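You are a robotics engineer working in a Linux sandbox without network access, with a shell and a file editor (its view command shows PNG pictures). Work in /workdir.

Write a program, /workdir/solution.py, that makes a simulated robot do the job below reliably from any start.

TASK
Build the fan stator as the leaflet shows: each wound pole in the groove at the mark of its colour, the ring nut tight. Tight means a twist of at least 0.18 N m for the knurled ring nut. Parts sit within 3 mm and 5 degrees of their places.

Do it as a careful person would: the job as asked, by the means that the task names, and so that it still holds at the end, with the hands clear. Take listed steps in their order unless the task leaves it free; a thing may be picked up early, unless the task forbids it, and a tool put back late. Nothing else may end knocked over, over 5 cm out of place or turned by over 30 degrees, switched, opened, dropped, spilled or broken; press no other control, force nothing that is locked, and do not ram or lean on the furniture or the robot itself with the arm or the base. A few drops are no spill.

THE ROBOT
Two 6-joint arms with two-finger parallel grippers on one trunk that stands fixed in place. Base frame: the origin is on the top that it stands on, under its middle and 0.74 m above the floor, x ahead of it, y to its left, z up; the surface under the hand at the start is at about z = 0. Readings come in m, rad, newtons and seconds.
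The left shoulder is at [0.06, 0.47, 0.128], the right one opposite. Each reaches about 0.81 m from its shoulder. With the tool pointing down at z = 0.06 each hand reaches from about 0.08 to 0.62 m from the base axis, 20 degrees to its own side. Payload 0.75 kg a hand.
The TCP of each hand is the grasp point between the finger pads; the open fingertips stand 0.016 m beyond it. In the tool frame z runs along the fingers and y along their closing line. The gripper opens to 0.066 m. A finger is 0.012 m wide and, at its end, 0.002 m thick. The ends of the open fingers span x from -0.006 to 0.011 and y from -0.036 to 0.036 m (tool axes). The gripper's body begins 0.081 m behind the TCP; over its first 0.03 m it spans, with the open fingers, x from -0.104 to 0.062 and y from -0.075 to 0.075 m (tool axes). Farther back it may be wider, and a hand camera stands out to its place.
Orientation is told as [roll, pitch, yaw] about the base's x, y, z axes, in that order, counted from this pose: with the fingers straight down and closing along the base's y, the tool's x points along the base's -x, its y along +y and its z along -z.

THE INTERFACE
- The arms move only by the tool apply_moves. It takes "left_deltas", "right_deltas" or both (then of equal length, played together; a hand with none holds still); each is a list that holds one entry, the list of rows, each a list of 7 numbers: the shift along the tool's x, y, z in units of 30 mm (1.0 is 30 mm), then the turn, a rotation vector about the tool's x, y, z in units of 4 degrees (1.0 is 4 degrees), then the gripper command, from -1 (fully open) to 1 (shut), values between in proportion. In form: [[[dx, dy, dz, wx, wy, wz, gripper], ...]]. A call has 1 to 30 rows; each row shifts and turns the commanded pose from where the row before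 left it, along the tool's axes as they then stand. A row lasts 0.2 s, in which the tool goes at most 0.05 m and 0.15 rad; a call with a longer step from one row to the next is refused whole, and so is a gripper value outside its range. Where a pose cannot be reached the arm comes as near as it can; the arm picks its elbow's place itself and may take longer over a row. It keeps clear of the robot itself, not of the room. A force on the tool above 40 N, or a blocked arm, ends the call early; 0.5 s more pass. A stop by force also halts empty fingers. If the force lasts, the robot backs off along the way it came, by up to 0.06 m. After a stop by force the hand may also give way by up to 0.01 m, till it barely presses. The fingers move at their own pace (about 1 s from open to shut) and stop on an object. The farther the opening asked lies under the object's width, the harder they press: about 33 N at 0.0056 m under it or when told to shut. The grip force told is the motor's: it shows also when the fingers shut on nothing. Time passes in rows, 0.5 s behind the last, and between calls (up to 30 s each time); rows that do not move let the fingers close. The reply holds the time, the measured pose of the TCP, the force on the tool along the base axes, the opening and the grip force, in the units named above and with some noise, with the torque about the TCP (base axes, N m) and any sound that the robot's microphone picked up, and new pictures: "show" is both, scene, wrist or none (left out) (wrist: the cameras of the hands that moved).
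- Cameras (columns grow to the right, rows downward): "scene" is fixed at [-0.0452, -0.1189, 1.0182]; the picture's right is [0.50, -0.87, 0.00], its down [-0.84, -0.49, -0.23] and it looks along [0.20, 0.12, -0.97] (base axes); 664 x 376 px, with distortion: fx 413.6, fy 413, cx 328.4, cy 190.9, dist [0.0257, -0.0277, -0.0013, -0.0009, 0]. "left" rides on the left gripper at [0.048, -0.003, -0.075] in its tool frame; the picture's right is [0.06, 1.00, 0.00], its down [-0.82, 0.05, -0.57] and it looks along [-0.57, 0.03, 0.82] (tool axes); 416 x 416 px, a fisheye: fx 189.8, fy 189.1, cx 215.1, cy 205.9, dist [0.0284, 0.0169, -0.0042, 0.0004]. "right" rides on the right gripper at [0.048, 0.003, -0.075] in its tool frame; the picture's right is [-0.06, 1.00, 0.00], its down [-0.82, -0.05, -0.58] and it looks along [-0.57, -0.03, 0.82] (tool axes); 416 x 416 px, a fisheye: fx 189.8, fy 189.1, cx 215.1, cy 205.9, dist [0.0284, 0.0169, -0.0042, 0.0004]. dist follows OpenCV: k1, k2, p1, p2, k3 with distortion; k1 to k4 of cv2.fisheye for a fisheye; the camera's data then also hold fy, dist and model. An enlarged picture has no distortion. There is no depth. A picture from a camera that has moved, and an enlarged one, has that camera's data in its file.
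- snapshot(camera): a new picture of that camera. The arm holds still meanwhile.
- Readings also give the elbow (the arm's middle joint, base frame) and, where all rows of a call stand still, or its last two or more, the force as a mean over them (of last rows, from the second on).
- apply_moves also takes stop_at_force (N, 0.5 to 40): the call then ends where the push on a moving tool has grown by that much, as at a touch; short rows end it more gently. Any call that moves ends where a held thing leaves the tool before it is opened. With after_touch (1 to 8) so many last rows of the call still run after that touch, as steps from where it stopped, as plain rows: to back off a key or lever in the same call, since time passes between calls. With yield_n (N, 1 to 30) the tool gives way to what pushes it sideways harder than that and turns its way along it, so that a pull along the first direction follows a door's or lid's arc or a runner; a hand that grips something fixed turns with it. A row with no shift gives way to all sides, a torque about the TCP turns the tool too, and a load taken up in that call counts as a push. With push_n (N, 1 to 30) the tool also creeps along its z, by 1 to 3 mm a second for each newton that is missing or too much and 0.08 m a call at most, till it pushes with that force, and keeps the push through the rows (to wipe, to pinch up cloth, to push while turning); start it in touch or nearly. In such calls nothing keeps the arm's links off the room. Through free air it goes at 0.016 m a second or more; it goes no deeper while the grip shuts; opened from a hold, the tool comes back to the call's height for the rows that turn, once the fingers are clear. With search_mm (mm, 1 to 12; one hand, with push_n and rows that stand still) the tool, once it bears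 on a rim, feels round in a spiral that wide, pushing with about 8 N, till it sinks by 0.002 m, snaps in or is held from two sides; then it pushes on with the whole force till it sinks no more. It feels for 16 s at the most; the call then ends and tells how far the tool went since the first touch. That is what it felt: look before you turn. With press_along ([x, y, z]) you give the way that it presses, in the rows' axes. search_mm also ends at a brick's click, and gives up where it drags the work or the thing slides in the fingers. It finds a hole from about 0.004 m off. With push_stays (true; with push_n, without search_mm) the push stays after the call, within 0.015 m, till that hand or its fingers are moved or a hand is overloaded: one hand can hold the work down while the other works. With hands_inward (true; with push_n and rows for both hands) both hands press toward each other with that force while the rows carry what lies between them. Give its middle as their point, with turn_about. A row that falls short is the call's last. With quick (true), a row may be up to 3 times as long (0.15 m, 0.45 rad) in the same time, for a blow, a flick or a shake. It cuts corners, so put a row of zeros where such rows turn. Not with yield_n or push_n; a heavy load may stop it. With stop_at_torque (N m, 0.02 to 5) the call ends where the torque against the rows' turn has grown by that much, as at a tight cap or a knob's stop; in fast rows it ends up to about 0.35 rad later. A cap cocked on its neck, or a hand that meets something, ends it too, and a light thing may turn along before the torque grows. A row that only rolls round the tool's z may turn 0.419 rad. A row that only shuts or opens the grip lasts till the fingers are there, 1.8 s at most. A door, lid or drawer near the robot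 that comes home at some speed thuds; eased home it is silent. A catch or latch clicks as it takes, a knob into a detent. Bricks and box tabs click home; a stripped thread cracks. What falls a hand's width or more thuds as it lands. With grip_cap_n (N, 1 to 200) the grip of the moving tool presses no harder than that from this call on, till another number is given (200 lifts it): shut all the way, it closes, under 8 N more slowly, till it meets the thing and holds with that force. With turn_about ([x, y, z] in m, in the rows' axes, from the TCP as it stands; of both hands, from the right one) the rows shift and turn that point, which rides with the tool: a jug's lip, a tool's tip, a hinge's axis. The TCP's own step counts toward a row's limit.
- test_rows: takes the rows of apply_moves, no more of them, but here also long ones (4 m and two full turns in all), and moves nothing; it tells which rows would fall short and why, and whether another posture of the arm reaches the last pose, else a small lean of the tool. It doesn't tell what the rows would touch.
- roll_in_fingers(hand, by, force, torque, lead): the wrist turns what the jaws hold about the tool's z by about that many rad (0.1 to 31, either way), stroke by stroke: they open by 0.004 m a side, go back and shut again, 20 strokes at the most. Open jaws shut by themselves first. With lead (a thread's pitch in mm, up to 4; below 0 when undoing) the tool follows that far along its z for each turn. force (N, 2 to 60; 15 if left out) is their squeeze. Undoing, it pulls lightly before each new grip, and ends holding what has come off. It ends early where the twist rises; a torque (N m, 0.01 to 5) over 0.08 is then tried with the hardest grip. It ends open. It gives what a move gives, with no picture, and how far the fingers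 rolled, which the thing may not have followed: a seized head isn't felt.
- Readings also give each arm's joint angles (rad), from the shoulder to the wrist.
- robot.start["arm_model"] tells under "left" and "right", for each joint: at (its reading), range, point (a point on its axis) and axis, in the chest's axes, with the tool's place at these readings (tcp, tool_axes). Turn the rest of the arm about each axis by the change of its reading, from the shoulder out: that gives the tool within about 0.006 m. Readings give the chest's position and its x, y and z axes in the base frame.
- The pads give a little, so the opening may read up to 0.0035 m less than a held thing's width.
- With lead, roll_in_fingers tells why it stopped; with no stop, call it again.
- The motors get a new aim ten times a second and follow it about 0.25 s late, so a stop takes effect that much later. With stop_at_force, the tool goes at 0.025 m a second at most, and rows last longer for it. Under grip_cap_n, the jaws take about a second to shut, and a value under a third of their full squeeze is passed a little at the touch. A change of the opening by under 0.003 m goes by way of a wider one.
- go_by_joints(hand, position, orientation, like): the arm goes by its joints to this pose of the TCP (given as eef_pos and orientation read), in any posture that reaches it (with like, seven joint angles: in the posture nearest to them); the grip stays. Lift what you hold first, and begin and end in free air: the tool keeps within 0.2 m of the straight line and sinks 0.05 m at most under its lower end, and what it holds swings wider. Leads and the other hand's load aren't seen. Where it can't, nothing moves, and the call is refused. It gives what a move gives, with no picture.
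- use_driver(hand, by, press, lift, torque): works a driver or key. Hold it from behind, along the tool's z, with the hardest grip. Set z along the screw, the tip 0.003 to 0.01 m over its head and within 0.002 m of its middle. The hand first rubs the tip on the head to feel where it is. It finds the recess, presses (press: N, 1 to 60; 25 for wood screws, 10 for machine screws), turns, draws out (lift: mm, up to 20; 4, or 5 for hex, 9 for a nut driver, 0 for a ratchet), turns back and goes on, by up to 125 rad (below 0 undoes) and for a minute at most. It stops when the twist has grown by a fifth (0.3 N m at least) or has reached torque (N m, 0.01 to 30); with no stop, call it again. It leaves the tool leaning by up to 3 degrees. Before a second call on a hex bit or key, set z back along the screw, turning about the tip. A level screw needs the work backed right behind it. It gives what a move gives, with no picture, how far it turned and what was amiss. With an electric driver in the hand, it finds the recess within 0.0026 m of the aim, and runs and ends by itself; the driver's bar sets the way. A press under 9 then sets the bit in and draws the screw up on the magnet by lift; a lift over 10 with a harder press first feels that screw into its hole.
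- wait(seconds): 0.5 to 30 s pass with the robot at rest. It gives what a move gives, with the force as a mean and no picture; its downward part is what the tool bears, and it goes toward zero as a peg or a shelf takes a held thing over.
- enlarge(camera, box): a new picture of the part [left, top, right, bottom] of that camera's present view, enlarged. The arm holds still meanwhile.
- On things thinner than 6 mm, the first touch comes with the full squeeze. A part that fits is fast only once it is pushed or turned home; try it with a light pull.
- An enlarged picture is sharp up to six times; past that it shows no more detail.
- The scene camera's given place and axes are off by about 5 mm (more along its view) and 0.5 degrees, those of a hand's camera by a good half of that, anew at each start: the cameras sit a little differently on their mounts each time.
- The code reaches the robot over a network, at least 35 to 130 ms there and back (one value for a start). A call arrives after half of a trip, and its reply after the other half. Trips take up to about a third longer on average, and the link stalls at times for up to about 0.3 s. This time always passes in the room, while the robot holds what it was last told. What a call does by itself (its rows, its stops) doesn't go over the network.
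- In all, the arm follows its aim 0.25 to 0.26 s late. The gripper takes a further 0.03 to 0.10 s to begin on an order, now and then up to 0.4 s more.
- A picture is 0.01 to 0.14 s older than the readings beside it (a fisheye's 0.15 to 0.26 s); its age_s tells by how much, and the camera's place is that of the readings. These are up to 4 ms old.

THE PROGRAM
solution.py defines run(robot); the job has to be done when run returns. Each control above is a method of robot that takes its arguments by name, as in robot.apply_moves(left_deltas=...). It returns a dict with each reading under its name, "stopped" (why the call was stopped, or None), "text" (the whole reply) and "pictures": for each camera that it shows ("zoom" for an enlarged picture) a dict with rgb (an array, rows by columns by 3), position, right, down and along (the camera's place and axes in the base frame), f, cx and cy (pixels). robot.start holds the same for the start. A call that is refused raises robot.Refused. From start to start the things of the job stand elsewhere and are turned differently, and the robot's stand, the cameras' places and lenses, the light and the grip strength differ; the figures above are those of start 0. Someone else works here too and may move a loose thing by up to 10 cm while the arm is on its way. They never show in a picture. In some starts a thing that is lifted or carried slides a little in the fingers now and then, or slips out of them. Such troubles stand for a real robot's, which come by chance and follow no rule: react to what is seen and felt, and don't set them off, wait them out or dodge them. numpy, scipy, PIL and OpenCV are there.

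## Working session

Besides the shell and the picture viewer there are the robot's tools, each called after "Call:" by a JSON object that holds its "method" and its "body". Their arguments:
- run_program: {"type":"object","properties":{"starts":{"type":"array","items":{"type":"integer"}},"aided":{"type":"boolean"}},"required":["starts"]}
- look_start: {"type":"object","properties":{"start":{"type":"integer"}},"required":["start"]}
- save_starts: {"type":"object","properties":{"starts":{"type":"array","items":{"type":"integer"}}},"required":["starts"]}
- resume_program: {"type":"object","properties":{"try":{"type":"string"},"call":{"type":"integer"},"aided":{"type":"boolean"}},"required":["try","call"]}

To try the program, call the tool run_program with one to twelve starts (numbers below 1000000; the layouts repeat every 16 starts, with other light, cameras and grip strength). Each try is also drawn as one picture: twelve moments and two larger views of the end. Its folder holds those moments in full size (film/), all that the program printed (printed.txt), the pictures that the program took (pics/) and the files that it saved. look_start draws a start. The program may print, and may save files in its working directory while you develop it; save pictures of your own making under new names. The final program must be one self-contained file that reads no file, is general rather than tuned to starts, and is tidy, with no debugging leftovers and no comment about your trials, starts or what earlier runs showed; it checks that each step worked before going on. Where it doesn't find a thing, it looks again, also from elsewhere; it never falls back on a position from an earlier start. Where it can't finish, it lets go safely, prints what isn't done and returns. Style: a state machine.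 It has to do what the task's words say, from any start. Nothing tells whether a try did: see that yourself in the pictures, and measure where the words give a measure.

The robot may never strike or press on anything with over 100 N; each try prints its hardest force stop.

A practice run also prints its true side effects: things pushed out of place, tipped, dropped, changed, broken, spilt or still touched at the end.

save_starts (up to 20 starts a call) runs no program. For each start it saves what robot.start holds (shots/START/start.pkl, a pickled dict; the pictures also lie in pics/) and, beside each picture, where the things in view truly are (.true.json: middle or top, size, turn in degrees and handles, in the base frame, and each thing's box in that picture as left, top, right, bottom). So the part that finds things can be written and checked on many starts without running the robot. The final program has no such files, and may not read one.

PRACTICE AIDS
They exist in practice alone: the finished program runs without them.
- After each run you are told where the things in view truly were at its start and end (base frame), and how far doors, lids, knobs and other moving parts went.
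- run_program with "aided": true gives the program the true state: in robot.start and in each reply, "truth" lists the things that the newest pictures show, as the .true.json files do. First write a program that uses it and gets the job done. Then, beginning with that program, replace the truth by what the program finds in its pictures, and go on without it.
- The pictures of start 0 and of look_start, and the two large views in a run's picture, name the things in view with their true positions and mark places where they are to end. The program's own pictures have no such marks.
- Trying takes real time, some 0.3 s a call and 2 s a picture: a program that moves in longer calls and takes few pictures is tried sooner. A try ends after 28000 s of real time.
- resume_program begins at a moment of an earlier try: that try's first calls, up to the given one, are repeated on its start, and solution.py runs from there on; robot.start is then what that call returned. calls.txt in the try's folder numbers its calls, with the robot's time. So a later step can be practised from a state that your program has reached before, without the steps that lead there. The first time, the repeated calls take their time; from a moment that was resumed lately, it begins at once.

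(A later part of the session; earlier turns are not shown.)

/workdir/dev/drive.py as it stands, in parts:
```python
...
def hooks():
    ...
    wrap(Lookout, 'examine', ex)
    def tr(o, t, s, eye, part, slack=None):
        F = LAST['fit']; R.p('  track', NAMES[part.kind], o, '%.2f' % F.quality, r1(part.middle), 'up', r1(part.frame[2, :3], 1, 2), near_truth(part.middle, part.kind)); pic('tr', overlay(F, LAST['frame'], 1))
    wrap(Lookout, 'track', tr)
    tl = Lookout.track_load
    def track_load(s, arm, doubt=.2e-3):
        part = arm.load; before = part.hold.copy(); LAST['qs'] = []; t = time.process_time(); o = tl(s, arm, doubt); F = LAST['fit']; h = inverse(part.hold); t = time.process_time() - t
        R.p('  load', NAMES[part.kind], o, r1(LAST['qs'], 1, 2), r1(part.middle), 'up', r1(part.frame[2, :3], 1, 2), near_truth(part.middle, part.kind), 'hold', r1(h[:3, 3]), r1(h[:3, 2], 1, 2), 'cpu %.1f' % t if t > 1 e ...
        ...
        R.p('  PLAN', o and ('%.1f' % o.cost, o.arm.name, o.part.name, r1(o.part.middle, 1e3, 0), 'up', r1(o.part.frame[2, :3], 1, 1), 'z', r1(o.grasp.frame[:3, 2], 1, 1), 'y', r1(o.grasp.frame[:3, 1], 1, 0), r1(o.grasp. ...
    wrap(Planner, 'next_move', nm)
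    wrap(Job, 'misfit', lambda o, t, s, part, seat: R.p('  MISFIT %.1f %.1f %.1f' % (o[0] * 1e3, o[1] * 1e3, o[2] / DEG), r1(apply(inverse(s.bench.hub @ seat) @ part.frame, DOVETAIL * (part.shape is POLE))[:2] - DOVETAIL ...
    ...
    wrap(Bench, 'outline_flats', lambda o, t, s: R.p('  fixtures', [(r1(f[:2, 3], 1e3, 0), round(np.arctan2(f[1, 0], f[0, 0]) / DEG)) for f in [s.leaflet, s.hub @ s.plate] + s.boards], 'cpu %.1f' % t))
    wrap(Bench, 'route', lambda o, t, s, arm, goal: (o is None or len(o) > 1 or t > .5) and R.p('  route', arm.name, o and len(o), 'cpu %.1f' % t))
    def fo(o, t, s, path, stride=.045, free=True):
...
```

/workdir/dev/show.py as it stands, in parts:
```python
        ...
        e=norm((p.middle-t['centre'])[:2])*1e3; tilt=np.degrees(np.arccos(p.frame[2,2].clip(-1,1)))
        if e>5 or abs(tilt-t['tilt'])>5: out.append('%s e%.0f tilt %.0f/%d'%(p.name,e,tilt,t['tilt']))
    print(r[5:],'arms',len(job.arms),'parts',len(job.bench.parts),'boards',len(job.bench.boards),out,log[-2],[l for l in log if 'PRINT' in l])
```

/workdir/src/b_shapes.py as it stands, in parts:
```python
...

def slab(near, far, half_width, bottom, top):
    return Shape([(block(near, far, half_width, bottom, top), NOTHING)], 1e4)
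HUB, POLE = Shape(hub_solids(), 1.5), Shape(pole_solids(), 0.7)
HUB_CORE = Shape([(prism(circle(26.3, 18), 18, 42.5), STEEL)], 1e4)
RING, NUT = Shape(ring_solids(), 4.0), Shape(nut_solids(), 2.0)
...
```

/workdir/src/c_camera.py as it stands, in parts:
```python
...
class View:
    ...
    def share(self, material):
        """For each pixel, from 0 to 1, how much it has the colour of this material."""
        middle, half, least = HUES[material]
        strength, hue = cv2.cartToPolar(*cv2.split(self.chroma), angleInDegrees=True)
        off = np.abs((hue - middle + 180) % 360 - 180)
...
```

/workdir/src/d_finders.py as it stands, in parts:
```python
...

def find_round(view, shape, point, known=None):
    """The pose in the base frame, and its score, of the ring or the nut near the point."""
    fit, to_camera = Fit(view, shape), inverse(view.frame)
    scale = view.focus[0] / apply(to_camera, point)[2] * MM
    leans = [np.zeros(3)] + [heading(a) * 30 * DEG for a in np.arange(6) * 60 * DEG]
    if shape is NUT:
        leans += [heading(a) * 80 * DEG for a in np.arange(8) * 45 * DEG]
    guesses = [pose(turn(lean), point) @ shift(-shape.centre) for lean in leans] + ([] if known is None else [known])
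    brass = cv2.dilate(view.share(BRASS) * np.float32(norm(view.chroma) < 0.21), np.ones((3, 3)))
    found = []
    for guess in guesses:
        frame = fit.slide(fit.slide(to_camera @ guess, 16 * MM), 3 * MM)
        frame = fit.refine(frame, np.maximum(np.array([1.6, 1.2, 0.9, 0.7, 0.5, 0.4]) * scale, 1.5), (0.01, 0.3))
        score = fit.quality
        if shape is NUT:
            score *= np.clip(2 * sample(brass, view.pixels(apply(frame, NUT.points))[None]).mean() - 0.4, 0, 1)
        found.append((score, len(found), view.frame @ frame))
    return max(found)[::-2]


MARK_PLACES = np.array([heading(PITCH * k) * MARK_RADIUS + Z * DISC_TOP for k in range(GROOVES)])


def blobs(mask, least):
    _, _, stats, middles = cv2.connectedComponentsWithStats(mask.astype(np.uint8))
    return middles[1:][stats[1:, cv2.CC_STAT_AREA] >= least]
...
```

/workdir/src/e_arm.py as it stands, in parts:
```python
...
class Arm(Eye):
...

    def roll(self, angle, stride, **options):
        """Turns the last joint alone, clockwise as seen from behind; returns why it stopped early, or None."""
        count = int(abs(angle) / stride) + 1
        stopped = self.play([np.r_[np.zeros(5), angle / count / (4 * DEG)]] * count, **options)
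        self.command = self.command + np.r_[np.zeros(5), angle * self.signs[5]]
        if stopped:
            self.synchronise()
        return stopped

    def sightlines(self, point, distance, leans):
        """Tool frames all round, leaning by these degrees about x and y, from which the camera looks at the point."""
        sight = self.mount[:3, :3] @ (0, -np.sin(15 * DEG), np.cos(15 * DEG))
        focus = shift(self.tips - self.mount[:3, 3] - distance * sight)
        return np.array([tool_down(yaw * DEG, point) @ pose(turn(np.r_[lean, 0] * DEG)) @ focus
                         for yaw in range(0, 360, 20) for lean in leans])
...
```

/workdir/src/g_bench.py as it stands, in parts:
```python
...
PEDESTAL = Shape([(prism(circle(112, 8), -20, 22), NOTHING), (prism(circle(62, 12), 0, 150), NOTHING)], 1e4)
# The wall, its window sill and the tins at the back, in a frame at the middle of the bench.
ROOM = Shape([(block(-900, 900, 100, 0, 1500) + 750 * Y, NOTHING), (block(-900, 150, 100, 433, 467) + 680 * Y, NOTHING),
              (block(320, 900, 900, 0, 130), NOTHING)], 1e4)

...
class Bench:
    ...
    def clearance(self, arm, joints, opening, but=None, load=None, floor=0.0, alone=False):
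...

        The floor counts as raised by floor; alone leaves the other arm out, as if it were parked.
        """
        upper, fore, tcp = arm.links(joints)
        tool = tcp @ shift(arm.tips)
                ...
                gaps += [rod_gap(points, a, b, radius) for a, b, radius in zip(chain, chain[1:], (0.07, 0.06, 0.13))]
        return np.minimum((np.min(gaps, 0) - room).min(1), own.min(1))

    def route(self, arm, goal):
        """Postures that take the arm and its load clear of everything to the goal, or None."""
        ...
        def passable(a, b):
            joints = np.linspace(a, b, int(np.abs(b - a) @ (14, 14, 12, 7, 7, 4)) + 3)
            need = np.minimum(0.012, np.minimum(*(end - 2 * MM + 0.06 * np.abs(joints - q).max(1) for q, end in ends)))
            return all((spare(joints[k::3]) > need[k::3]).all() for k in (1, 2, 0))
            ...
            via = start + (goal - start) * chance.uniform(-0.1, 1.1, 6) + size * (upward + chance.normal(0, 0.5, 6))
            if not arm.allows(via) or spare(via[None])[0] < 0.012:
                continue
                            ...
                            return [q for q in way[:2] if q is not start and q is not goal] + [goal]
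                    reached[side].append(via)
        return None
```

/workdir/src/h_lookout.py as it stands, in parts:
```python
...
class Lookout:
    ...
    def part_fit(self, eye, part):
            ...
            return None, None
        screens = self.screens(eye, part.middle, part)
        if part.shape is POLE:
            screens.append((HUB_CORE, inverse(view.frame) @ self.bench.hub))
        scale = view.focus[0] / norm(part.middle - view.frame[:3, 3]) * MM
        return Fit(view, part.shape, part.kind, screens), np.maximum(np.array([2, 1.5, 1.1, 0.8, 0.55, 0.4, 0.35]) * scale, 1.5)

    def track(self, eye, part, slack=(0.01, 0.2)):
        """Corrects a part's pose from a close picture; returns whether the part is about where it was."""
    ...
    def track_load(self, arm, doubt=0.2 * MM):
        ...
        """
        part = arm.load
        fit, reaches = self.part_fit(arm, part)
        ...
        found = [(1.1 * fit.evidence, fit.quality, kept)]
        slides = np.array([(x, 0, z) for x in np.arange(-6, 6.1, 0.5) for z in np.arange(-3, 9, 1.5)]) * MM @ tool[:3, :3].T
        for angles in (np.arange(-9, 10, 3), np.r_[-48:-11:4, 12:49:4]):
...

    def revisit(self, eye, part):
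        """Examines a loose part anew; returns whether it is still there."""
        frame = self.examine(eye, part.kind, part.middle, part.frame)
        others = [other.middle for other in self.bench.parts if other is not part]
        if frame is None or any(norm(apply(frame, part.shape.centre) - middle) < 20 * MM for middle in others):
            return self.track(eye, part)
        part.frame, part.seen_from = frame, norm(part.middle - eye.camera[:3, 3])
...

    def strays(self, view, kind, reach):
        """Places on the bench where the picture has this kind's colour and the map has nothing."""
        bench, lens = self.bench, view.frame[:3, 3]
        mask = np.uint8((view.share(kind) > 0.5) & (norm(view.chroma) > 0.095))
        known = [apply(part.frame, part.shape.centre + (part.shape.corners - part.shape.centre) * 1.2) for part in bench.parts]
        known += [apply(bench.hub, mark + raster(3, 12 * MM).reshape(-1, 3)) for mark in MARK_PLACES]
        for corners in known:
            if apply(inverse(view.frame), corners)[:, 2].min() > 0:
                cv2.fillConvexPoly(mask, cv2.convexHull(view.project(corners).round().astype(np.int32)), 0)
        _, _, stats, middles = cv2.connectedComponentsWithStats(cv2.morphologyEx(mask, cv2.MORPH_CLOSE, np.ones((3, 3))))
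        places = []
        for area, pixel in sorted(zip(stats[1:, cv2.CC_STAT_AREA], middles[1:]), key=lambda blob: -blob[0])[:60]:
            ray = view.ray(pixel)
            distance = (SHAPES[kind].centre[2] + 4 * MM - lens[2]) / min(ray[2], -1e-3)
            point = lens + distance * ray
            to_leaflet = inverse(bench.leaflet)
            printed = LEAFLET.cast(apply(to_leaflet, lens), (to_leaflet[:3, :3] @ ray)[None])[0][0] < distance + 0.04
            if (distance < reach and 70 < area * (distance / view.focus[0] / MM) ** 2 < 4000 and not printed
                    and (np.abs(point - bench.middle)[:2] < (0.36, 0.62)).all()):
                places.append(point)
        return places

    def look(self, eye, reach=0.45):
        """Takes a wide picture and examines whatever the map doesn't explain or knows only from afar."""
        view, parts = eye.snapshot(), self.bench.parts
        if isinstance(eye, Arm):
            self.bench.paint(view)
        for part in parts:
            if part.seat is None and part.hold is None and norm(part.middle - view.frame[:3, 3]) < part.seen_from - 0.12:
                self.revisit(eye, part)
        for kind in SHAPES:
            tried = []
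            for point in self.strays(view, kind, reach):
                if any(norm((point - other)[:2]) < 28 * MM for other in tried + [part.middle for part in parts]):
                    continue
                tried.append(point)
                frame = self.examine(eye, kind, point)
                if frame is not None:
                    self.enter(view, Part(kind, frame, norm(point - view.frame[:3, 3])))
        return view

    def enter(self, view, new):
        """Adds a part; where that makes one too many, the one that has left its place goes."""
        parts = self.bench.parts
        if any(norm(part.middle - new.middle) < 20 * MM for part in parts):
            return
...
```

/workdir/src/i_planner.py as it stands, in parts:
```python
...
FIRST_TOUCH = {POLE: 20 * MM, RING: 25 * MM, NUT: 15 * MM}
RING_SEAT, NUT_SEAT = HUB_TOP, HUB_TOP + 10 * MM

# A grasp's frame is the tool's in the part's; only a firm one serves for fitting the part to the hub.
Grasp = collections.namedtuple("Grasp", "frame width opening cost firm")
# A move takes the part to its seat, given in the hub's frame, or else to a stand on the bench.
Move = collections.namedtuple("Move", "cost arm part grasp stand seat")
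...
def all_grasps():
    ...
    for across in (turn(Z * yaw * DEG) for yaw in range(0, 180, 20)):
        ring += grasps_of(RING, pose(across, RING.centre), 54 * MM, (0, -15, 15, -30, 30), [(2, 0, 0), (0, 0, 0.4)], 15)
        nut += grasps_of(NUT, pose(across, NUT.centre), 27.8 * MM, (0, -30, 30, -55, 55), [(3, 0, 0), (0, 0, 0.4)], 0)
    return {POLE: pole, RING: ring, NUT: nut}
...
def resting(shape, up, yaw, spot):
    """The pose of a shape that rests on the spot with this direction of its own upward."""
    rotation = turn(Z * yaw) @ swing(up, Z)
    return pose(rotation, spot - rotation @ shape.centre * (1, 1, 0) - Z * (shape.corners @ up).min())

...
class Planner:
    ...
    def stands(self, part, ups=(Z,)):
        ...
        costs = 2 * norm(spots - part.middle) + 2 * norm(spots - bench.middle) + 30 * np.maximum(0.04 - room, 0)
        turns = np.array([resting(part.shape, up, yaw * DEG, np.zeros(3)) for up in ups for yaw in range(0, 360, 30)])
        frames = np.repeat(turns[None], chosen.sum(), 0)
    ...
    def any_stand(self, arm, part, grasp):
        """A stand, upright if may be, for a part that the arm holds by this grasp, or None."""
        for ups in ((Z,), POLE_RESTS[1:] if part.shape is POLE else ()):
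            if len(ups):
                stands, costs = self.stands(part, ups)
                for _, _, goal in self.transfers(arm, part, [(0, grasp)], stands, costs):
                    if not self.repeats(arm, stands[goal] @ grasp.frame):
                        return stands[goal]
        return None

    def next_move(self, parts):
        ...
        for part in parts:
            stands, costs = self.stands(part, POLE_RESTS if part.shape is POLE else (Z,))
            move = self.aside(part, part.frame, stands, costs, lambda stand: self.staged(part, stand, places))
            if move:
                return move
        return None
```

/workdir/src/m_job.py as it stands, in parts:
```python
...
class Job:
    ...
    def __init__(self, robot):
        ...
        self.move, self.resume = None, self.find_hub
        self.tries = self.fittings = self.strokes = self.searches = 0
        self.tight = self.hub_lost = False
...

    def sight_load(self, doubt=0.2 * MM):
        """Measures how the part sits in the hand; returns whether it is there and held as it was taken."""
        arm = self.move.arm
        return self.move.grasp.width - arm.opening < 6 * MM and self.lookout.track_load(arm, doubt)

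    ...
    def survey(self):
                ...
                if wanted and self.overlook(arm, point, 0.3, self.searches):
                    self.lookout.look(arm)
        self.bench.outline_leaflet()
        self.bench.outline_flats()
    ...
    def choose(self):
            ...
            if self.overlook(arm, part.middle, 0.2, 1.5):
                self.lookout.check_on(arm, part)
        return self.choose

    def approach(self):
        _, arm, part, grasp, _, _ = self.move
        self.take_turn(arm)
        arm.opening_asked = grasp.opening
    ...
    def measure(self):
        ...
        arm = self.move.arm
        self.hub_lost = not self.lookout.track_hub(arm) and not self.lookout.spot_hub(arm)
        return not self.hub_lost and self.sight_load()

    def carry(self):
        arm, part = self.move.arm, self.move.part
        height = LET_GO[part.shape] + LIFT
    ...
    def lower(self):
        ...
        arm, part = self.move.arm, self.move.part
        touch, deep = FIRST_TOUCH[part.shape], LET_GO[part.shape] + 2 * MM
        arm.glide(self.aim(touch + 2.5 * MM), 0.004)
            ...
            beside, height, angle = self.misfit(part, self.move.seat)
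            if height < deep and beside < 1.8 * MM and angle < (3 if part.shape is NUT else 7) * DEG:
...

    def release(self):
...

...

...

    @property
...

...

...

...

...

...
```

View /tmp/m.png

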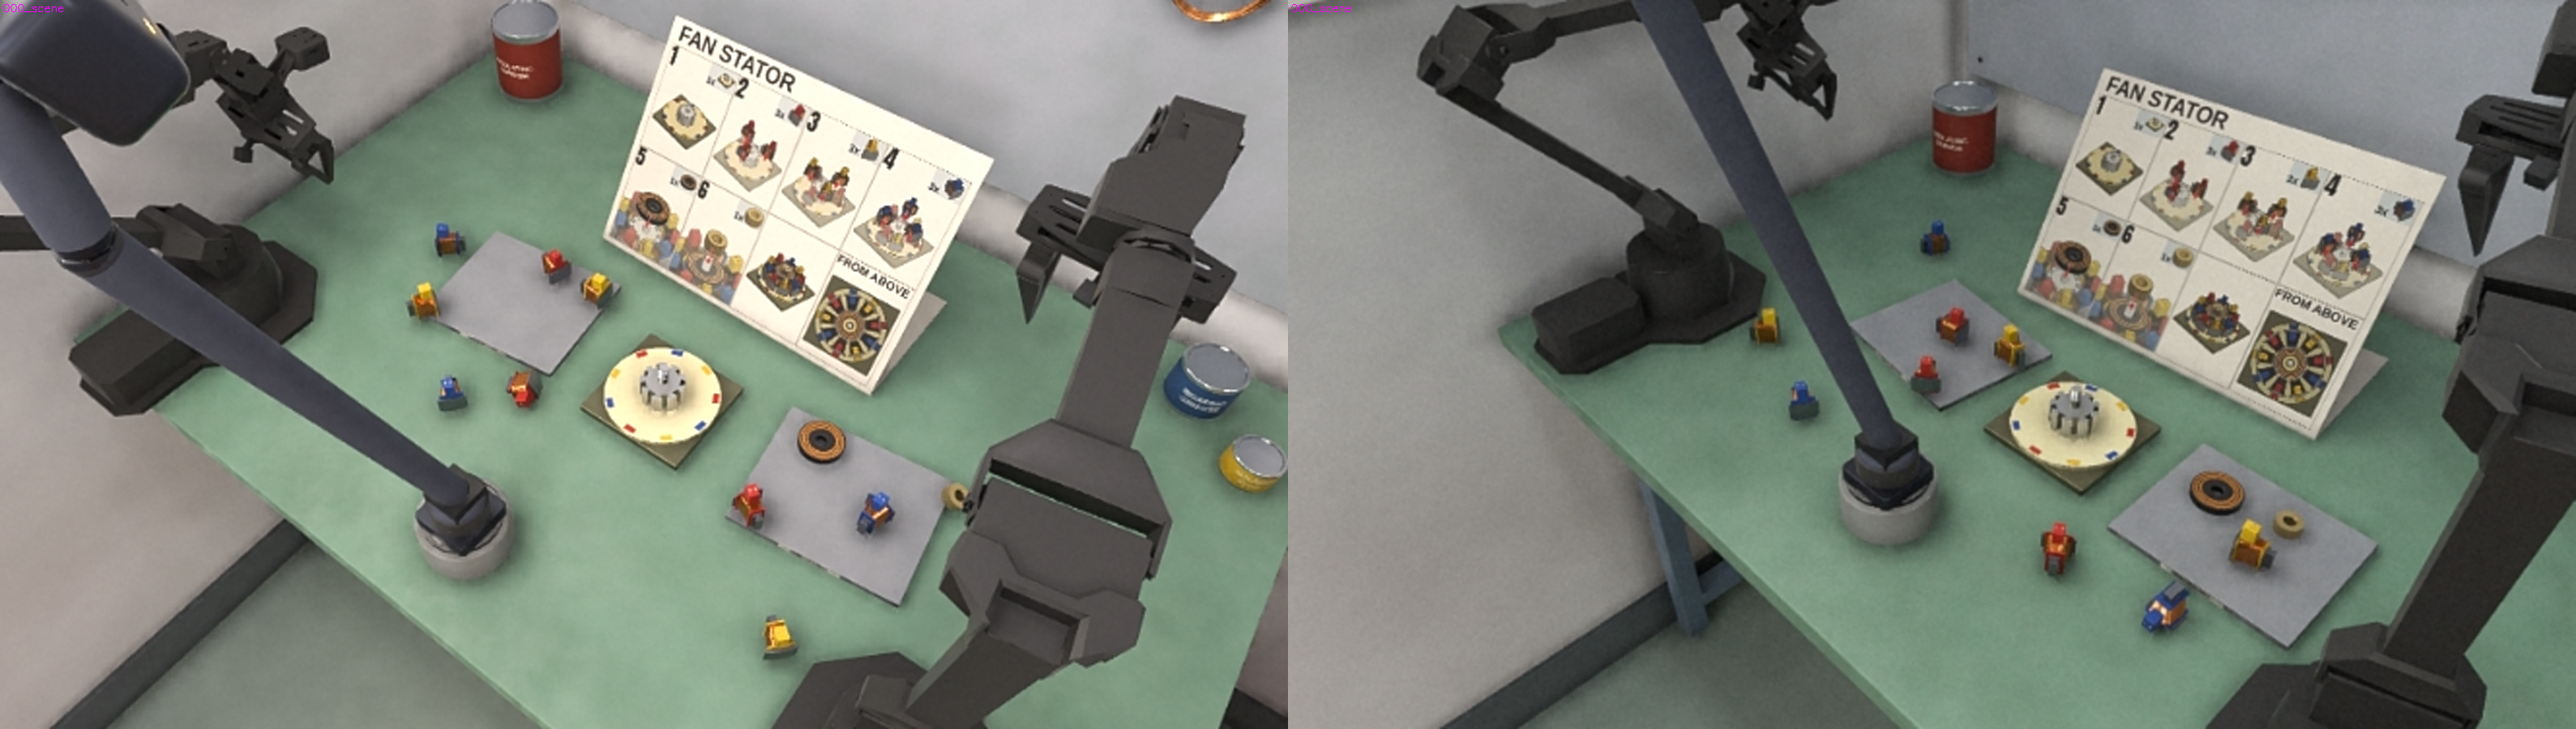

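```bash
cd /workdir/dev && python - <<'EOF'
from ed import *
# shapes
sub('src/b_shapes.py', 'HUB_CORE = Shape([(prism(circle(26.3, 18), 18, 42.5), STEEL)], 1e4)', 'HUB_CORE = Shape([(prism(circle(26.3, 18), 18, 42.5), STEEL), (prism(circle(5.9, 12), 42, 68), STEEL)], 1e4)')
sub('src/b_shapes.py', '''def slab(''', '''def turned_over(shape):
    """The motion that takes a round part onto itself with its faces swapped."""
    return pose(turn(X * np.pi), 2 * shape.centre)


def slab(''')
# finders
cut('src/d_finders.py', 'def find_round(', 'MARK_PLACES =', '''def find_round(view, shape, point, known=None):
    """The pose in the base frame, and its score, of the ring or the nut near the point."""
    fit, to_camera = Fit(view, shape), inverse(view.frame)
    scale = view.focus[0] / apply(to_camera, point)[2] * MM
    leans = [(0, 1), (30, 6), (85, 8)] + [(150, 6), (180, 1)] * (shape is RING)
    guesses = [pose(turn(heading(2 * np.pi * k / count) * lean * DEG), point) @ shift(-shape.centre)
               for lean, count in leans for k in range(count)] + ([] if known is None else [known])
    if shape is NUT:
        coloured = cv2.dilate(view.share(BRASS) * np.float32(norm(view.chroma) < 0.21), np.ones((3, 3)))
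    else:
        coloured = np.maximum(cv2.dilate(view.share(COPPER), np.ones((3, 3))), view.share(BLACK))
    body = shape.centre + 0.85 * (shape.corners - shape.centre)
    found = []
    for guess in guesses:
        frame = fit.slide(fit.slide(to_camera @ guess, 16 * MM), 3 * MM)
        frame = fit.refine(frame, np.maximum(np.array([1.6, 1.2, 0.9, 0.7, 0.5, 0.4]) * scale, 1.5), (0.01, 0.3))
        match = np.clip(2 * sample(coloured, view.pixels(apply(frame, body))[None]).mean() - 0.4, 0, 1)
        found.append((match * fit.evidence, match * fit.quality, view.frame @ frame))
    _, score, frame = max(found, key=lambda entry: entry[0])
    if shape is NUT and frame[:3, 2] @ (Z if known is None else known[:3, 2] + 0.3 * Z) < 0:
        frame = frame @ turned_over(NUT)
    return frame, score


''')
sub('src/c_camera.py', '''        middle, half, least = HUES[material]
''', '''        if material == BLACK:
            light = self.light.mean(2)
            return np.clip((np.percentile(light, 75) - light - 0.35) / 0.2, 0, 1) * np.float32(norm(self.chroma) < 0.1)
        middle, half, least = HUES[material]
''')
# bench
sub('src/g_bench.py', '''# The wall, its window sill and the tins at the back, in a frame at the middle of the bench.
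ROOM = Shape([(block(-900, 900, 100, 0, 1500) + 750 * Y, NOTHING), (block(-900, 150, 100, 433, 467) + 680 * Y, NOTHING),
              (block(320, 900, 900, 0, 130), NOTHING)], 1e4)''', '''# The wall with its window sill, the machine on the right and the tins at the back, from the middle of the bench.
ROOM = Shape([(block(-900, 900, 100, 0, 1500) + 750 * Y, NOTHING), (block(-900, 150, 100, 433, 467) + 680 * Y, NOTHING),
              (block(-900, 50, 100, 0, 1500) - 830 * Y, NOTHING), (block(320, 900, 900, 0, 130), NOTHING)], 1e4)''')
sub('src/g_bench.py', '''        The floor counts as raised by floor; alone leaves the other arm out, as if it were parked.
''', '''        The floor counts as raised by floor; alone leaves the other arm out, as if it were parked.
        The elbow strays far less from its path than the hand, so its room counts fourfold.
''')
sub('src/g_bench.py', '''        return np.minimum((np.min(gaps, 0) - room).min(1), own.min(1))''', '''        worth = np.r_[np.ones(len(local)), np.full(len(ELBOW_POINTS), 4), np.ones(5)]
        return np.minimum(((np.min(gaps, 0) - room) * worth).min(1), own.min(1))''')
sub('src/g_bench.py', 'def route(self, arm, goal):', 'def route(self, arm, goal, margin=0.012):')
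sub('src/g_bench.py', 'need = np.minimum(0.012, np.minimum(*(end - 2 * MM + 0.06 * np.abs', 'need = np.minimum(margin, np.minimum(*(end - 2 * MM + 5 * margin * np.abs')
sub('src/g_bench.py', 'spare(via[None])[0] < 0.012:', 'spare(via[None])[0] < margin:')
sub('src/g_bench.py', '''                    reached[side].append(via)
        return None''', '''                    reached[side].append(via)
        return self.route(arm, goal, 0.003) if margin > 0.003 else None''')
# lookout
sub('src/h_lookout.py', '''        screens = self.screens(eye, part.middle, part)
        if part.shape is POLE:
            screens.append((HUB_CORE, inverse(view.frame) @ self.bench.hub))
''', '''        screens = self.screens(eye, part.middle, part) + [(HUB_CORE, inverse(view.frame) @ self.bench.hub)]
''')
cut('src/h_lookout.py', '    def track(self', '        part = arm.load', '''    def track(self, eye, part):
        """Corrects a part's pose from a close picture; returns whether the part is about where it was."""
        fit, reaches = self.part_fit(eye, part)
        if fit is None:
            return False
        frame = fit.refine(fit.slide(inverse(eye.camera) @ part.frame, 6 * MM), reaches)
        if fit.quality > 0.25:
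            part.frame = eye.camera @ frame
        return fit.quality > 0.25

    def height_over(self, eye, part, seat):
        """How far above its seat a part shows in its groove or on the shaft; None where it doesn't show there."""
        before, base = part.frame, self.bench.hub @ seat
        part.frame = base @ shift(8 * MM * Z)
        fit, reaches = self.part_fit(eye, part)
        part.frame = before
        if fit is None:
            return None
        frames = [inverse(eye.camera) @ base @ shift(height * MM * Z) for height in np.arange(-1.5, 20, 1.5)]
        play = raster(5, 0.4 * MM).reshape(-1, 3) @ frames[0][:3, :3].T
        scores = np.array([fit.scan(frame, play, reaches[4]) for frame in frames])
        level, move = np.unravel_index(scores.argmax(), scores.shape)
        frame = eye.camera @ fit.refine(shift(play[move]) @ frames[level], reaches[3:], (0.001, 0.02))
        if fit.quality < 0.22:
            return None
        part.frame = frame
        return (inverse(base) @ frame)[2, 3]

    def track_load(self, arm, doubt, guided=None):
        """Measures how the part sits in the fingers; returns whether it showed there.

        It counts as unmoved but for the doubt, or as guided to that pose, unless it fits clearly better otherwise.
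        """
''')
sub('src/h_lookout.py', '''        slides = np.array(''', '''        if guided is not None:
            frame = fit.refine(fit.slide(inverse(arm.camera) @ guided, 2 * MM), reaches[2:], (0.002, 0.02))
            found.append((1.25 * fit.evidence, fit.quality, frame))
        slides = np.array(''')
sub('src/h_lookout.py', '''        others = [other.middle for other in self.bench.parts if other is not part]
        if frame is None or any(norm(apply(frame, part.shape.centre) - middle) < 20 * MM for middle in others):
''', '''        if frame is None or self.taken(part, frame):
''')
sub('src/h_lookout.py', '''    def revisit(''', '''    def taken(self, part, frame):
        """Whether another part is where this pose would put the part."""
        return any(norm(apply(frame, part.shape.centre) - other.middle) < (20 if POLE in (part.shape, other.shape) else 8) * MM
                   for other in self.bench.parts if other is not part)

    def revisit(''')
sub('src/h_lookout.py', 'if any(norm(part.middle - new.middle) < 20 * MM for part in parts):', 'if self.taken(new, new.frame):')
cut('src/h_lookout.py', '    def strays(', '    def enter(', '''    def strays(self, view, kind, reach):
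        """Places on the bench or the hub where the picture has this kind's colour and the map has nothing."""
        bench, lens = self.bench, view.frame[:3, 3]
        masks = [(np.uint8((view.share(kind) > 0.5) & (norm(view.chroma) > 0.095)), 70)]
        if kind == COPPER and kind in self.missing():
            masks.append((np.uint8(view.share(BLACK) > 0.5), 700))
        known = [apply(part.frame, part.shape.centre + (part.shape.corners - part.shape.centre) * 1.2) for part in bench.parts
                 if part.seat is None or part.kind == kind or kind == COPPER or part.kind == YELLOW and kind == BRASS]
        known += [apply(bench.hub, mark + raster(3, 12 * MM).reshape(-1, 3)) for mark in MARK_PLACES]
        places = []
        for mask, least in masks:
            for corners in known:
                if apply(inverse(view.frame), corners)[:, 2].min() > 0:
                    cv2.fillConvexPoly(mask, cv2.convexHull(view.project(corners).round().astype(np.int32)), 0)
            _, _, stats, middles = cv2.connectedComponentsWithStats(cv2.morphologyEx(mask, cv2.MORPH_CLOSE, np.ones((3, 3))))
            for area, pixel in sorted(zip(stats[1:, cv2.CC_STAT_AREA], middles[1:]), key=lambda blob: -blob[0])[:60]:
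                ray = view.ray(pixel)
                for ground, radius in ((4 * MM, np.inf), (HUB_TOP, 0.06)):
                    distance = (SHAPES[kind].centre[2] + ground - lens[2]) / min(ray[2], -1e-3)
                    point = lens + distance * ray
                    to_leaflet = inverse(bench.leaflet)
                    printed = LEAFLET.cast(apply(to_leaflet, lens), (to_leaflet[:3, :3] @ ray)[None])[0][0] < distance + 0.04
                    if (0 < distance < reach and least < area * (distance / view.focus[0] / MM) ** 2 < 4000 and not printed
                            and (np.abs(point - bench.middle)[:2] < (0.36, 0.62)).all()
                            and norm((point - bench.hub[:3, 3])[:2]) < radius):
                        places.append(point)
        return places

    def look(self, eye, reach=0.45):
        """Takes a wide picture and examines whatever the map doesn't explain or knows only from afar."""
        view, parts = eye.snapshot(), self.bench.parts
        if isinstance(eye, Arm):
            self.bench.paint(view)
        for part in parts:
            if part.seat is None and part.hold is None and norm(part.middle - view.frame[:3, 3]) < part.seen_from - 0.12:
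                self.revisit(eye, part)
        for kind in SHAPES:
            tried = []
            for point in self.strays(view, kind, reach):
                explained = [part.middle for part in parts if part.seat is None or kind not in self.missing()]
                if any(norm(point - other) < 28 * MM for other in tried + explained):
                    continue
                tried.append(point)
                frame = self.examine(eye, kind, point)
                if frame is not None:
                    self.enter(view, Part(kind, frame, norm(point - view.frame[:3, 3])))
        return view

''')
# planner
sub('src/i_planner.py', '(0, -15, 15, -30, 30), [(2, 0, 0), (0, 0, 0.4)], 15)', '(0, -15, 15, -30, 30) + TURNING_TILTS,\n                          [(2, 0, 0), (0, 0, 0.4)], 15)')
sub('src/i_planner.py', '(0, -30, 30, -55, 55), [(3, 0, 0), (0, 0, 0.4)], 0)', '(0, -30, 30) + TURNING_TILTS,\n                         [(3, 0, 0), (0, 0, 0.4)], 0)')
sub('src/i_planner.py', '''RING_SEAT, NUT_SEAT = HUB_TOP, HUB_TOP + 10 * MM
''', '''RING_SEAT, NUT_SEAT = HUB_TOP, HUB_TOP + 10 * MM
# A round part that lies upside down is turned over in two quarter turns, by way of a stand on its rim.
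TURNING_TILTS = (-49, 49, -131, 131)
RIM_RESTS = [heading(yaw * DEG) for yaw in range(0, 360, 40)]
''')
sub('src/i_planner.py', '''    rotation = turn(Z * yaw) @ swing(up, Z)
''', '''    rotation = turn(Z * yaw) @ (swing(up, Z) if up[2] > -1 else turn(X * np.pi))
''')
sub('src/i_planner.py', '''        turns = np.array([resting(''', '''        chosen &= costs <= np.sort(np.r_[costs[chosen], np.full(400, np.inf)])[400 // len(ups)]
        turns = np.array([resting(''')
sub('src/i_planner.py', '''        for ups in ((Z,), POLE_RESTS[1:] if part.shape is POLE else ()):
            if len(ups):
                stands, costs = self.stands(part, ups)
                for _, _, goal in self.transfers(arm, part, [(0, grasp)], stands, costs):
                    if not self.repeats(arm, stands[goal] @ grasp.frame):
                        return stands[goal]
''', '''        for ups in ([Z], POLE_RESTS[1:]) if part.shape is POLE else ([Z], RIM_RESTS, [-Z]):
            stands, costs = self.stands(part, ups)
            for _, _, goal in self.transfers(arm, part, [(0, grasp)], stands, costs):
                if not self.repeats(arm, stands[goal] @ grasp.frame):
                    return stands[goal]
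''')
sub('src/i_planner.py', 'self.stands(part, POLE_RESTS if part.shape is POLE else (Z,))', 'self.stands(part, POLE_RESTS if part.shape is POLE else RIM_RESTS + [part.frame[2, :3].round()])')
EOF
```

```text
(no output)
```

```bash
cd /workdir/dev && python - <<'EOF'
from ed import *
sub('src/i_planner.py', 'RIM_RESTS + [part.frame[2, :3].round()])', 'RIM_RESTS + [Z])')
sub('src/i_planner.py', 'np.full(400, np.inf)])[400 // len(ups)]', 'np.full(1001, np.inf)])[1000 // len(ups)]')
sub('src/i_planner.py', 'TURNING_TILTS = (-49, 49, -131, 131)', 'TURNING_TILTS = (-49, 49, -131, 131, 180)')
cut('src/i_planner.py', '''            move = self.aside(part, part.frame, stands, costs, lambda stand: self.staged''', None, '''            move = self.aside(part, part.frame, stands, costs, lambda stand: self.staged(part, stand, places))
            if move:
                return move
        return None

    def clearing_move(self, parts):
        """A move that only takes one of these parts, or a neighbour, to a handier place; None if there is none."""
        near = [other for other in self.bench.parts if other.seat is None and other not in parts
                and any(norm(other.middle - part.middle) < 0.075 for part in parts)]
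        for part in parts + near:
            stands, costs = self.stands(part, POLE_RESTS if part.shape is POLE else [Z, -Z])
            places = stands[:, :3, 3]
            costs += 8 * np.min([np.abs(norm(places - arm.shoulder) - 0.38) for arm in self.arms], 0)
            costs += np.where(np.min([norm(places - one.middle) for one in parts], 0) < 0.09, 9, 0) + (stands[:, 2, 2] < 0.9)
            move = self.aside(part, part.frame, stands, costs, lambda stand: True)
            if move:
                return move
        return None
''')
f = 'src/m_job.py'
sub(f, '''    def sight_load(self, doubt=0.2 * MM):''', '''    def sight_load(self, doubt=0.2 * MM, guided=None):''')
sub(f, 'self.lookout.track_load(arm, doubt)', 'self.lookout.track_load(arm, doubt, guided)')
sub(f, '''                self.lookout.check_on(arm, part)
        return self.choose

    def approach''', '''                self.lookout.check_on(arm, part)
        loose = [part for part in loose if part in parts]
        self.move = loose and (self.planner.next_move(loose) or self.planner.clearing_move(loose))
        return self.approach if self.move else self.choose

    def approach''')
sub(f, '''        self.lookout.look(arm)
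        for point in (part.middle, self.bench.middle):''', '''        if self.move.seat is not None and self.misfit(part, self.move.seat)[0] < 15 * MM:
            self.bench.parts.append(part)
            return self.check_seat
        self.lookout.look(arm)
        for point in (part.middle, self.bench.middle):''')
sub(f, '''        self.hub_lost = not self.lookout.track_hub(arm) and not self.lookout.spot_hub(arm)
        return not self.hub_lost and self.sight_load()
''', '''        self.hub_lost = not self.lookout.track_hub(arm) and not self.lookout.spot_hub(arm)
        height = self.misfit(part, seat)[1]
        guided = self.bench.hub @ seat @ shift(height * Z) if height < FIRST_TOUCH[part.shape] - 5 * MM else None
        return not self.hub_lost and self.sight_load(guided=guided)
''')
sub(f, '''        arm = self.move.arm
        self.hub_lost = not''', '''        _, arm, part, _, _, seat = self.move
        self.hub_lost = not''')
sub(f, 'LET_GO[part.shape] + 2 * MM', 'LET_GO[part.shape] + 2.5 * MM')
sub(f, '''            if height < deep and beside''', '''            if part.shape is NUT and height < 6 * MM:
                return self.lift_off
            if height < deep and beside''')
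cut(f, '    def release(self):', '    # ------------------------------------------------------------ screwing', '''    def release(self):
        self.withdraw(self.move.arm, min(self.move.grasp.width + 10 * MM, WIDEST))
        return self.check_seat

    def check_seat(self):
        """Looks, from several sides if need be, whether the part that was let go is on its seat."""
        _, arm, part, _, _, seat = self.move
        height = self.seat_height(arm, part, seat)
        if height is not None and (height < 3.5 * MM or part.shape is NUT):
            part.seat = seat @ shift(height * Z * (part.shape is NUT))
            part.frame = self.bench.hub @ part.seat
            self.tries *= part.shape is NUT
        else:
            part.seat = None
            self.lookout.check_on(arm, part)
        return self.choose

    def seat_height(self, arm, part, seat):
        for whim in range(3):
            if whim and not self.overlook(arm, apply(self.bench.hub @ seat, part.shape.centre), 0.16, whim):
                continue
            if self.lookout.track_hub(arm) or self.lookout.spot_hub(arm):
                height = self.lookout.height_over(arm, part, seat)
                if height is not None:
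                    return height
        return None

''')
cut(f, '    def start_nut(self):', '    def over_nut', '''    def lift_off(self):
        """Takes back a nut that slides over the thread; if it does so twice, it is upside down."""
        arm, nut = self.move.arm, self.move.part
        arm.rise_to(self.aim(FIRST_TOUCH[NUT] + 12 * MM)[2, 3])
        self.slides += 1
        if self.slides % 2:
            return self.align
        print("The ring nut is upside down.")
        arm.take(nut, nut.hold @ turned_over(NUT))
        nut.frame = arm.tool @ nut.hold
        return self.put_aside

    def start_nut(self):
        """Turns the nut onto the thread before it is let go for the first time."""
        arm, nut = self.move.arm, self.move.part
        arm.grip(0, grip_cap_n=12)
        arm.roll(STROKE_START + STROKE - arm.joints[5] * arm.signs[5], 0.3, push_n=3)
        arm.let_go(40 * MM)
        nut.seat, self.strokes = inverse(self.bench.hub) @ nut.frame, 0
        return self.screw

    def visit_nut(self):
        """Comes back to a nut that is on the shaft but not yet tight."""
        arm = self.move.arm
        self.tries += 1
        if self.tries > MOST_TRIES:
            return self.give_up("the ring nut could not be screwed down")
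        self.take_turn(arm)
        arm.opening_asked = 40 * MM
        if not self.travel(arm, arm.solve(shift(HOVER * Z) @ self.over_nut())):
            raise Halted("there is no way to the nut")
        if self.lookout.track_hub(arm):
            self.lookout.height_over(arm, self.nut, self.move.seat)
        arm.glide(self.over_nut(), 0.008, free=False)
        return self.screw

''')
cut(f, '    def screw(self):', '    def tighten', '''    def screw(self):
        """One stroke: back with open fingers, a look at the nut, and forward under a light grip."""
        arm, nut = self.move.arm, self.nut
        self.strokes += 1
        arm.let_go(40 * MM)
        arm.roll(STROKE_START - arm.joints[5] * arm.signs[5], 0.41)
        height = self.lookout.height_over(arm, nut, self.move.seat) if self.lookout.track_hub(arm) else None
        if height is None:
            return self.release
        if self.strokes > 5 + (FIRST_TOUCH[NUT] - height) / (0.8 * MM):
            print("The ring nut does not go down.")
            nut.seat = None
            self.withdraw(arm, 40 * MM)
            return self.choose
        nut.seat = inverse(self.bench.hub) @ nut.frame
        arm.close_in(self.over_nut())
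        arm.grip(0, grip_cap_n=10)
        if abs(arm.opening - 27 * MM) > 3 * MM:
            return self.release
        if height > 10 * MM:
            arm.roll(STROKE, 0.3, push_n=3)
            return self.screw
        if height > 4 * MM:
            return self.tighten if arm.roll(STROKE, 0.19, stop_at_torque=0.12) else self.screw
        return self.tighten if arm.roll(STROKE - 1, 0.1, stop_at_torque=0.12) else self.screw

''')
sub(f, 'self.tries = self.fittings = self.strokes = self.searches = 0', 'self.tries = self.fittings = self.strokes = self.slides = self.searches = 0')
cut(f, '    def sits(self', '    def recover', '''    def sits(self, arm, part):
        height = self.lookout.height_over(arm, part, part.seat)
        part.frame = self.bench.hub @ part.seat
        return height is not None and height < 3 * MM

''')
sub(f, '''                if arm.load:
                    arm.press(3)
                    arm.press(3)
''', '''                if arm.load:
                    points = apply(arm.load.hold, arm.load.shape.corners)
                    for _ in range(4):
                        room = self.bench.clearance(arm, arm.joints[None], arm.opening, arm.load, points)[0]
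                        arm.glide(shift(-max(room, 0) * Z) @ arm.tool, 0.008, free=False)
                    arm.press(3, rows=14)
''')
cut('src/e_arm.py', '    def roll(self', '    def sightlines', '''    def roll(self, angle, stride, **options):
        """Turns the last joint alone, clockwise as seen from behind; returns why it stopped early, or None."""
        count = int(abs(angle) / stride) + 1
        for first in range(0, count, 30):
            rows = min(30, count - first)
            stopped = self.play([np.r_[np.zeros(5), angle / count / (4 * DEG)]] * rows, **options)
            self.command = self.command + np.r_[np.zeros(5), angle * rows / count * self.signs[5]]
            if stopped or "push_n" in options:
                self.synchronise()
            if stopped:
                return stopped
        return None

''')
# logging
sub('dev/drive.py', 'def tr(o, t, s, eye, part, slack=None):', 'def tr(o, t, s, eye, part):')
sub('dev/drive.py', '''    tl = Lookout.track_load
    def track_load(s, arm, doubt=.2e-3):''', '''    def ho(o, t, s, eye, part, seat):
        F = LAST['fit']; R.p('  height', NAMES[part.kind], o and round(o * 1e3, 1), '%.2f' % F.quality, near_truth(part.middle, part.kind)); pic('ho', overlay(F, LAST['frame'], 1))
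        if DATA and LAST['view']: pickle.dump(dict(view=pack(LAST['view']), kind=part.kind, seat=seat, tool=inverse(eye.camera) @ eye.tool, opening=eye.opening, hub=s.bench.hub, others=[(p.kind, p.frame) for p in s.bench.parts if p is not part], truth=getattr(R, 'last_truth', None), state=LAST['state']), open('ho%04d.pkl' % R.n, 'wb'))
    wrap(Lookout, 'height_over', ho)
    tl = Lookout.track_load
    def track_load(s, arm, doubt, guided=None):''')
sub('dev/drive.py', 'o = tl(s, arm, doubt);', 'o = tl(s, arm, doubt, guided);')
sub('dev/drive.py', "wrap(Planner, 'next_move', nm)", "wrap(Planner, 'next_move', nm); wrap(Planner, 'clearing_move', nm)")
sub('dev/drive.py', "lambda o, t, s, arm, goal: (o is None", "lambda o, t, s, arm, goal, margin=0: (o is None")
EOF
cat > t_ex.py <<'EOF'
from ld import *
from t_load import KEY
PF = PoleFinder(); rows = []
for f in sorted(glob.glob('/workdir/runs/%s/ex*.pkl' % sys.argv[1])):
    v, kind, point, tr = pickle.load(open(f, 'rb'))
    if (kind in MARKS) != (sys.argv[2] == 'pole'): continue
    v = unpack(v); t = time.process_time(); fr, sc = PF.find(v, kind, point) if kind in MARKS else find_round(v, SHAPES[kind], point); t = time.process_time() - t
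    T = [x for x in tr if KEY[kind] in x['name']]; T = min(T, key=lambda x: norm(point - x['centre'])) if T else None
    real = T is not None and norm(point - T['centre']) < .03
    if fr is None: print(f[18:], 'none', real); continue
    e = (apply(fr, SHAPES[kind].centre) - T['centre']) * 1e3 if T else np.zeros(3); tilt = np.degrees(np.arccos(fr[2, 2])); dt = tilt - T['tilt'] if T else 0
    good = real and norm(e) < 10 and abs(dt) < 6; rows.append((real, good, sc, t)); thr = .8 if kind in MARKS else .32
    if good != (sc > thr) or (real and not good) or sys.argv[2] == 'all': print(f[18:], NAMES[kind], 'real', real, 'score %.2f' % sc, e.round(), 'tilt %.0f' % tilt, T and T['tilt'], 'dist %.2f' % norm(point - v.frame[:3, 3]))
r = np.array(rows); print(len(r), 'good', np.percentile(r[r[:, 1] > 0, 2], [0, 5, 50]), 'bad', np.sort(r[r[:, 1] == 0, 2])[-6:], 'cpu', r[:, 3].mean())
EOF
export OMP_NUM_THREADS=1 OPENBLAS_NUM_THREADS=1; (python t_ex.py '027_start*' round > /tmp/a & python t_ex.py '027_start1[12]' pole > /tmp/b; wait); cut -c1-200 /tmp/a /tmp/b
```

```text
start1/ex120.pkl ring nut real True score 0.11 [ 3.  0. -5.] tilt 2 0 dist 0.20
start1/ex130.pkl ring nut real True score 0.25 [ 2. -0. -4.] tilt 2 0 dist 0.20
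start1/ex604.pkl ring nut real True score 0.42 [ 3. -2.  8.] tilt 31 0 dist 0.16
start1/ex608.pkl ring nut real True score 0.37 [-1.  0. 10.] tilt 26 0 dist 0.16
start11/ex064.pkl connection ring real False score 0.38 [-81. 264.  -4.] tilt 84 0 dist 0.33
start5/ex424.pkl connection ring real True score 0.08 [-1. -0. 10.] tilt 2 16 dist 0.19
start5/ex431.pkl connection ring real True score 0.27 [-1.  1.  0.] tilt 7 16 dist 0.16
start5/ex444.pkl connection ring real True score 0.20 [ 1. -0.  1.] tilt 1 14 dist 0.20
start6/ex519.pkl ring nut real True score 0.57 [ 4.  0. -1.] tilt 1 180 dist 0.24
start6/ex521.pkl ring nut real True score 0.58 [ 4. -3. -4.] tilt 1 180 dist 0.16
start6/ex568.pkl ring nut real True score 0.40 [6. 2. 3.] tilt 7 180 dist 0.15
start6/ex573.pkl ring nut real True score 0.51 [3. 0. 0.] tilt 23 180 dist 0.15
start6/ex619.pkl ring nut real True score 0.39 [7. 1. 9.] tilt 26 180 dist 0.16
start6/ex623.pkl ring nut real True score 0.36 [ 6.  2. -0.] tilt 2 180 dist 0.16
start6/ex661.pkl ring nut real True score 0.44 [ 5.  6. -3.] tilt 34 180 dist 0.16
start6/ex665.pkl ring nut real True score 0.41 [ 6.  4. -4.] tilt 2 180 dist 0.16
start6/ex697.pkl ring nut real True score 0.44 [5. 4. 5.] tilt 35 180 dist 0.17
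start6/ex702.pkl ring nut real True score 0.36 [-1.  6.  4.] tilt 32 180 dist 0.16
start6/ex709.pkl ring nut real True score 0.53 [ 4.  2. -2.] tilt 3 180 dist 0.16
start6/ex739.pkl ring nut real True score 0.05 [ 38. -15.  -3.] tilt 33 180 dist 0.16
71 good [0.11 0.32 0.55] bad [0.44 0.44 0.51 0.53 0.57 0.58] cpu 0.9628447378028173
start11/ex049.pkl red pole real True score 0.89 [  5. -18.  17.] tilt 87 87 dist 0.43
start11/ex050.pkl none False
start11/ex069.pkl red pole real False score 0.91 [ -4. -16.  11.] tilt 85 87 dist 0.40
start11/ex076.pkl none True
start12/ex062.pkl red pole real True score 0.64 [ 3. -3. -6.] tilt 9 0 dist 0.41
61 good [0.84 0.95 1.04] bad [0.48 0.64 0.89 0.91] cpu 0.4202709961147544
```

```bash
cd /workdir/dev && cat > v_ex.py <<'EOF'
from ld import *
PF = PoleFinder(); ims = []
for f in sys.argv[1:]:
    v, kind, point, tr = pickle.load(open('/workdir/runs/%s.pkl' % f, 'rb'))[:4]; v = unpack(v); fr, sc = PF.find(v, kind, point) if kind in MARKS else find_round(v, SHAPES[kind], point)
    im = overlay(Fit(v, SHAPES[kind], kind), inverse(v.frame) @ fr, 1); cv2.putText(im, '%s %.2f' % (f[-12:], sc), (4, 14), 0, .5, (255, 0, 255)); ims.append(im)
mont(ims, 4, size=416)
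EOF
python v_ex.py 027_start1/ex120 027_start1/ex130 027_start11/ex064 027_start5/ex424 027_start5/ex431 027_start5/ex444 027_start6/ex573 027_start6/ex619
```

```text
(no output)
```

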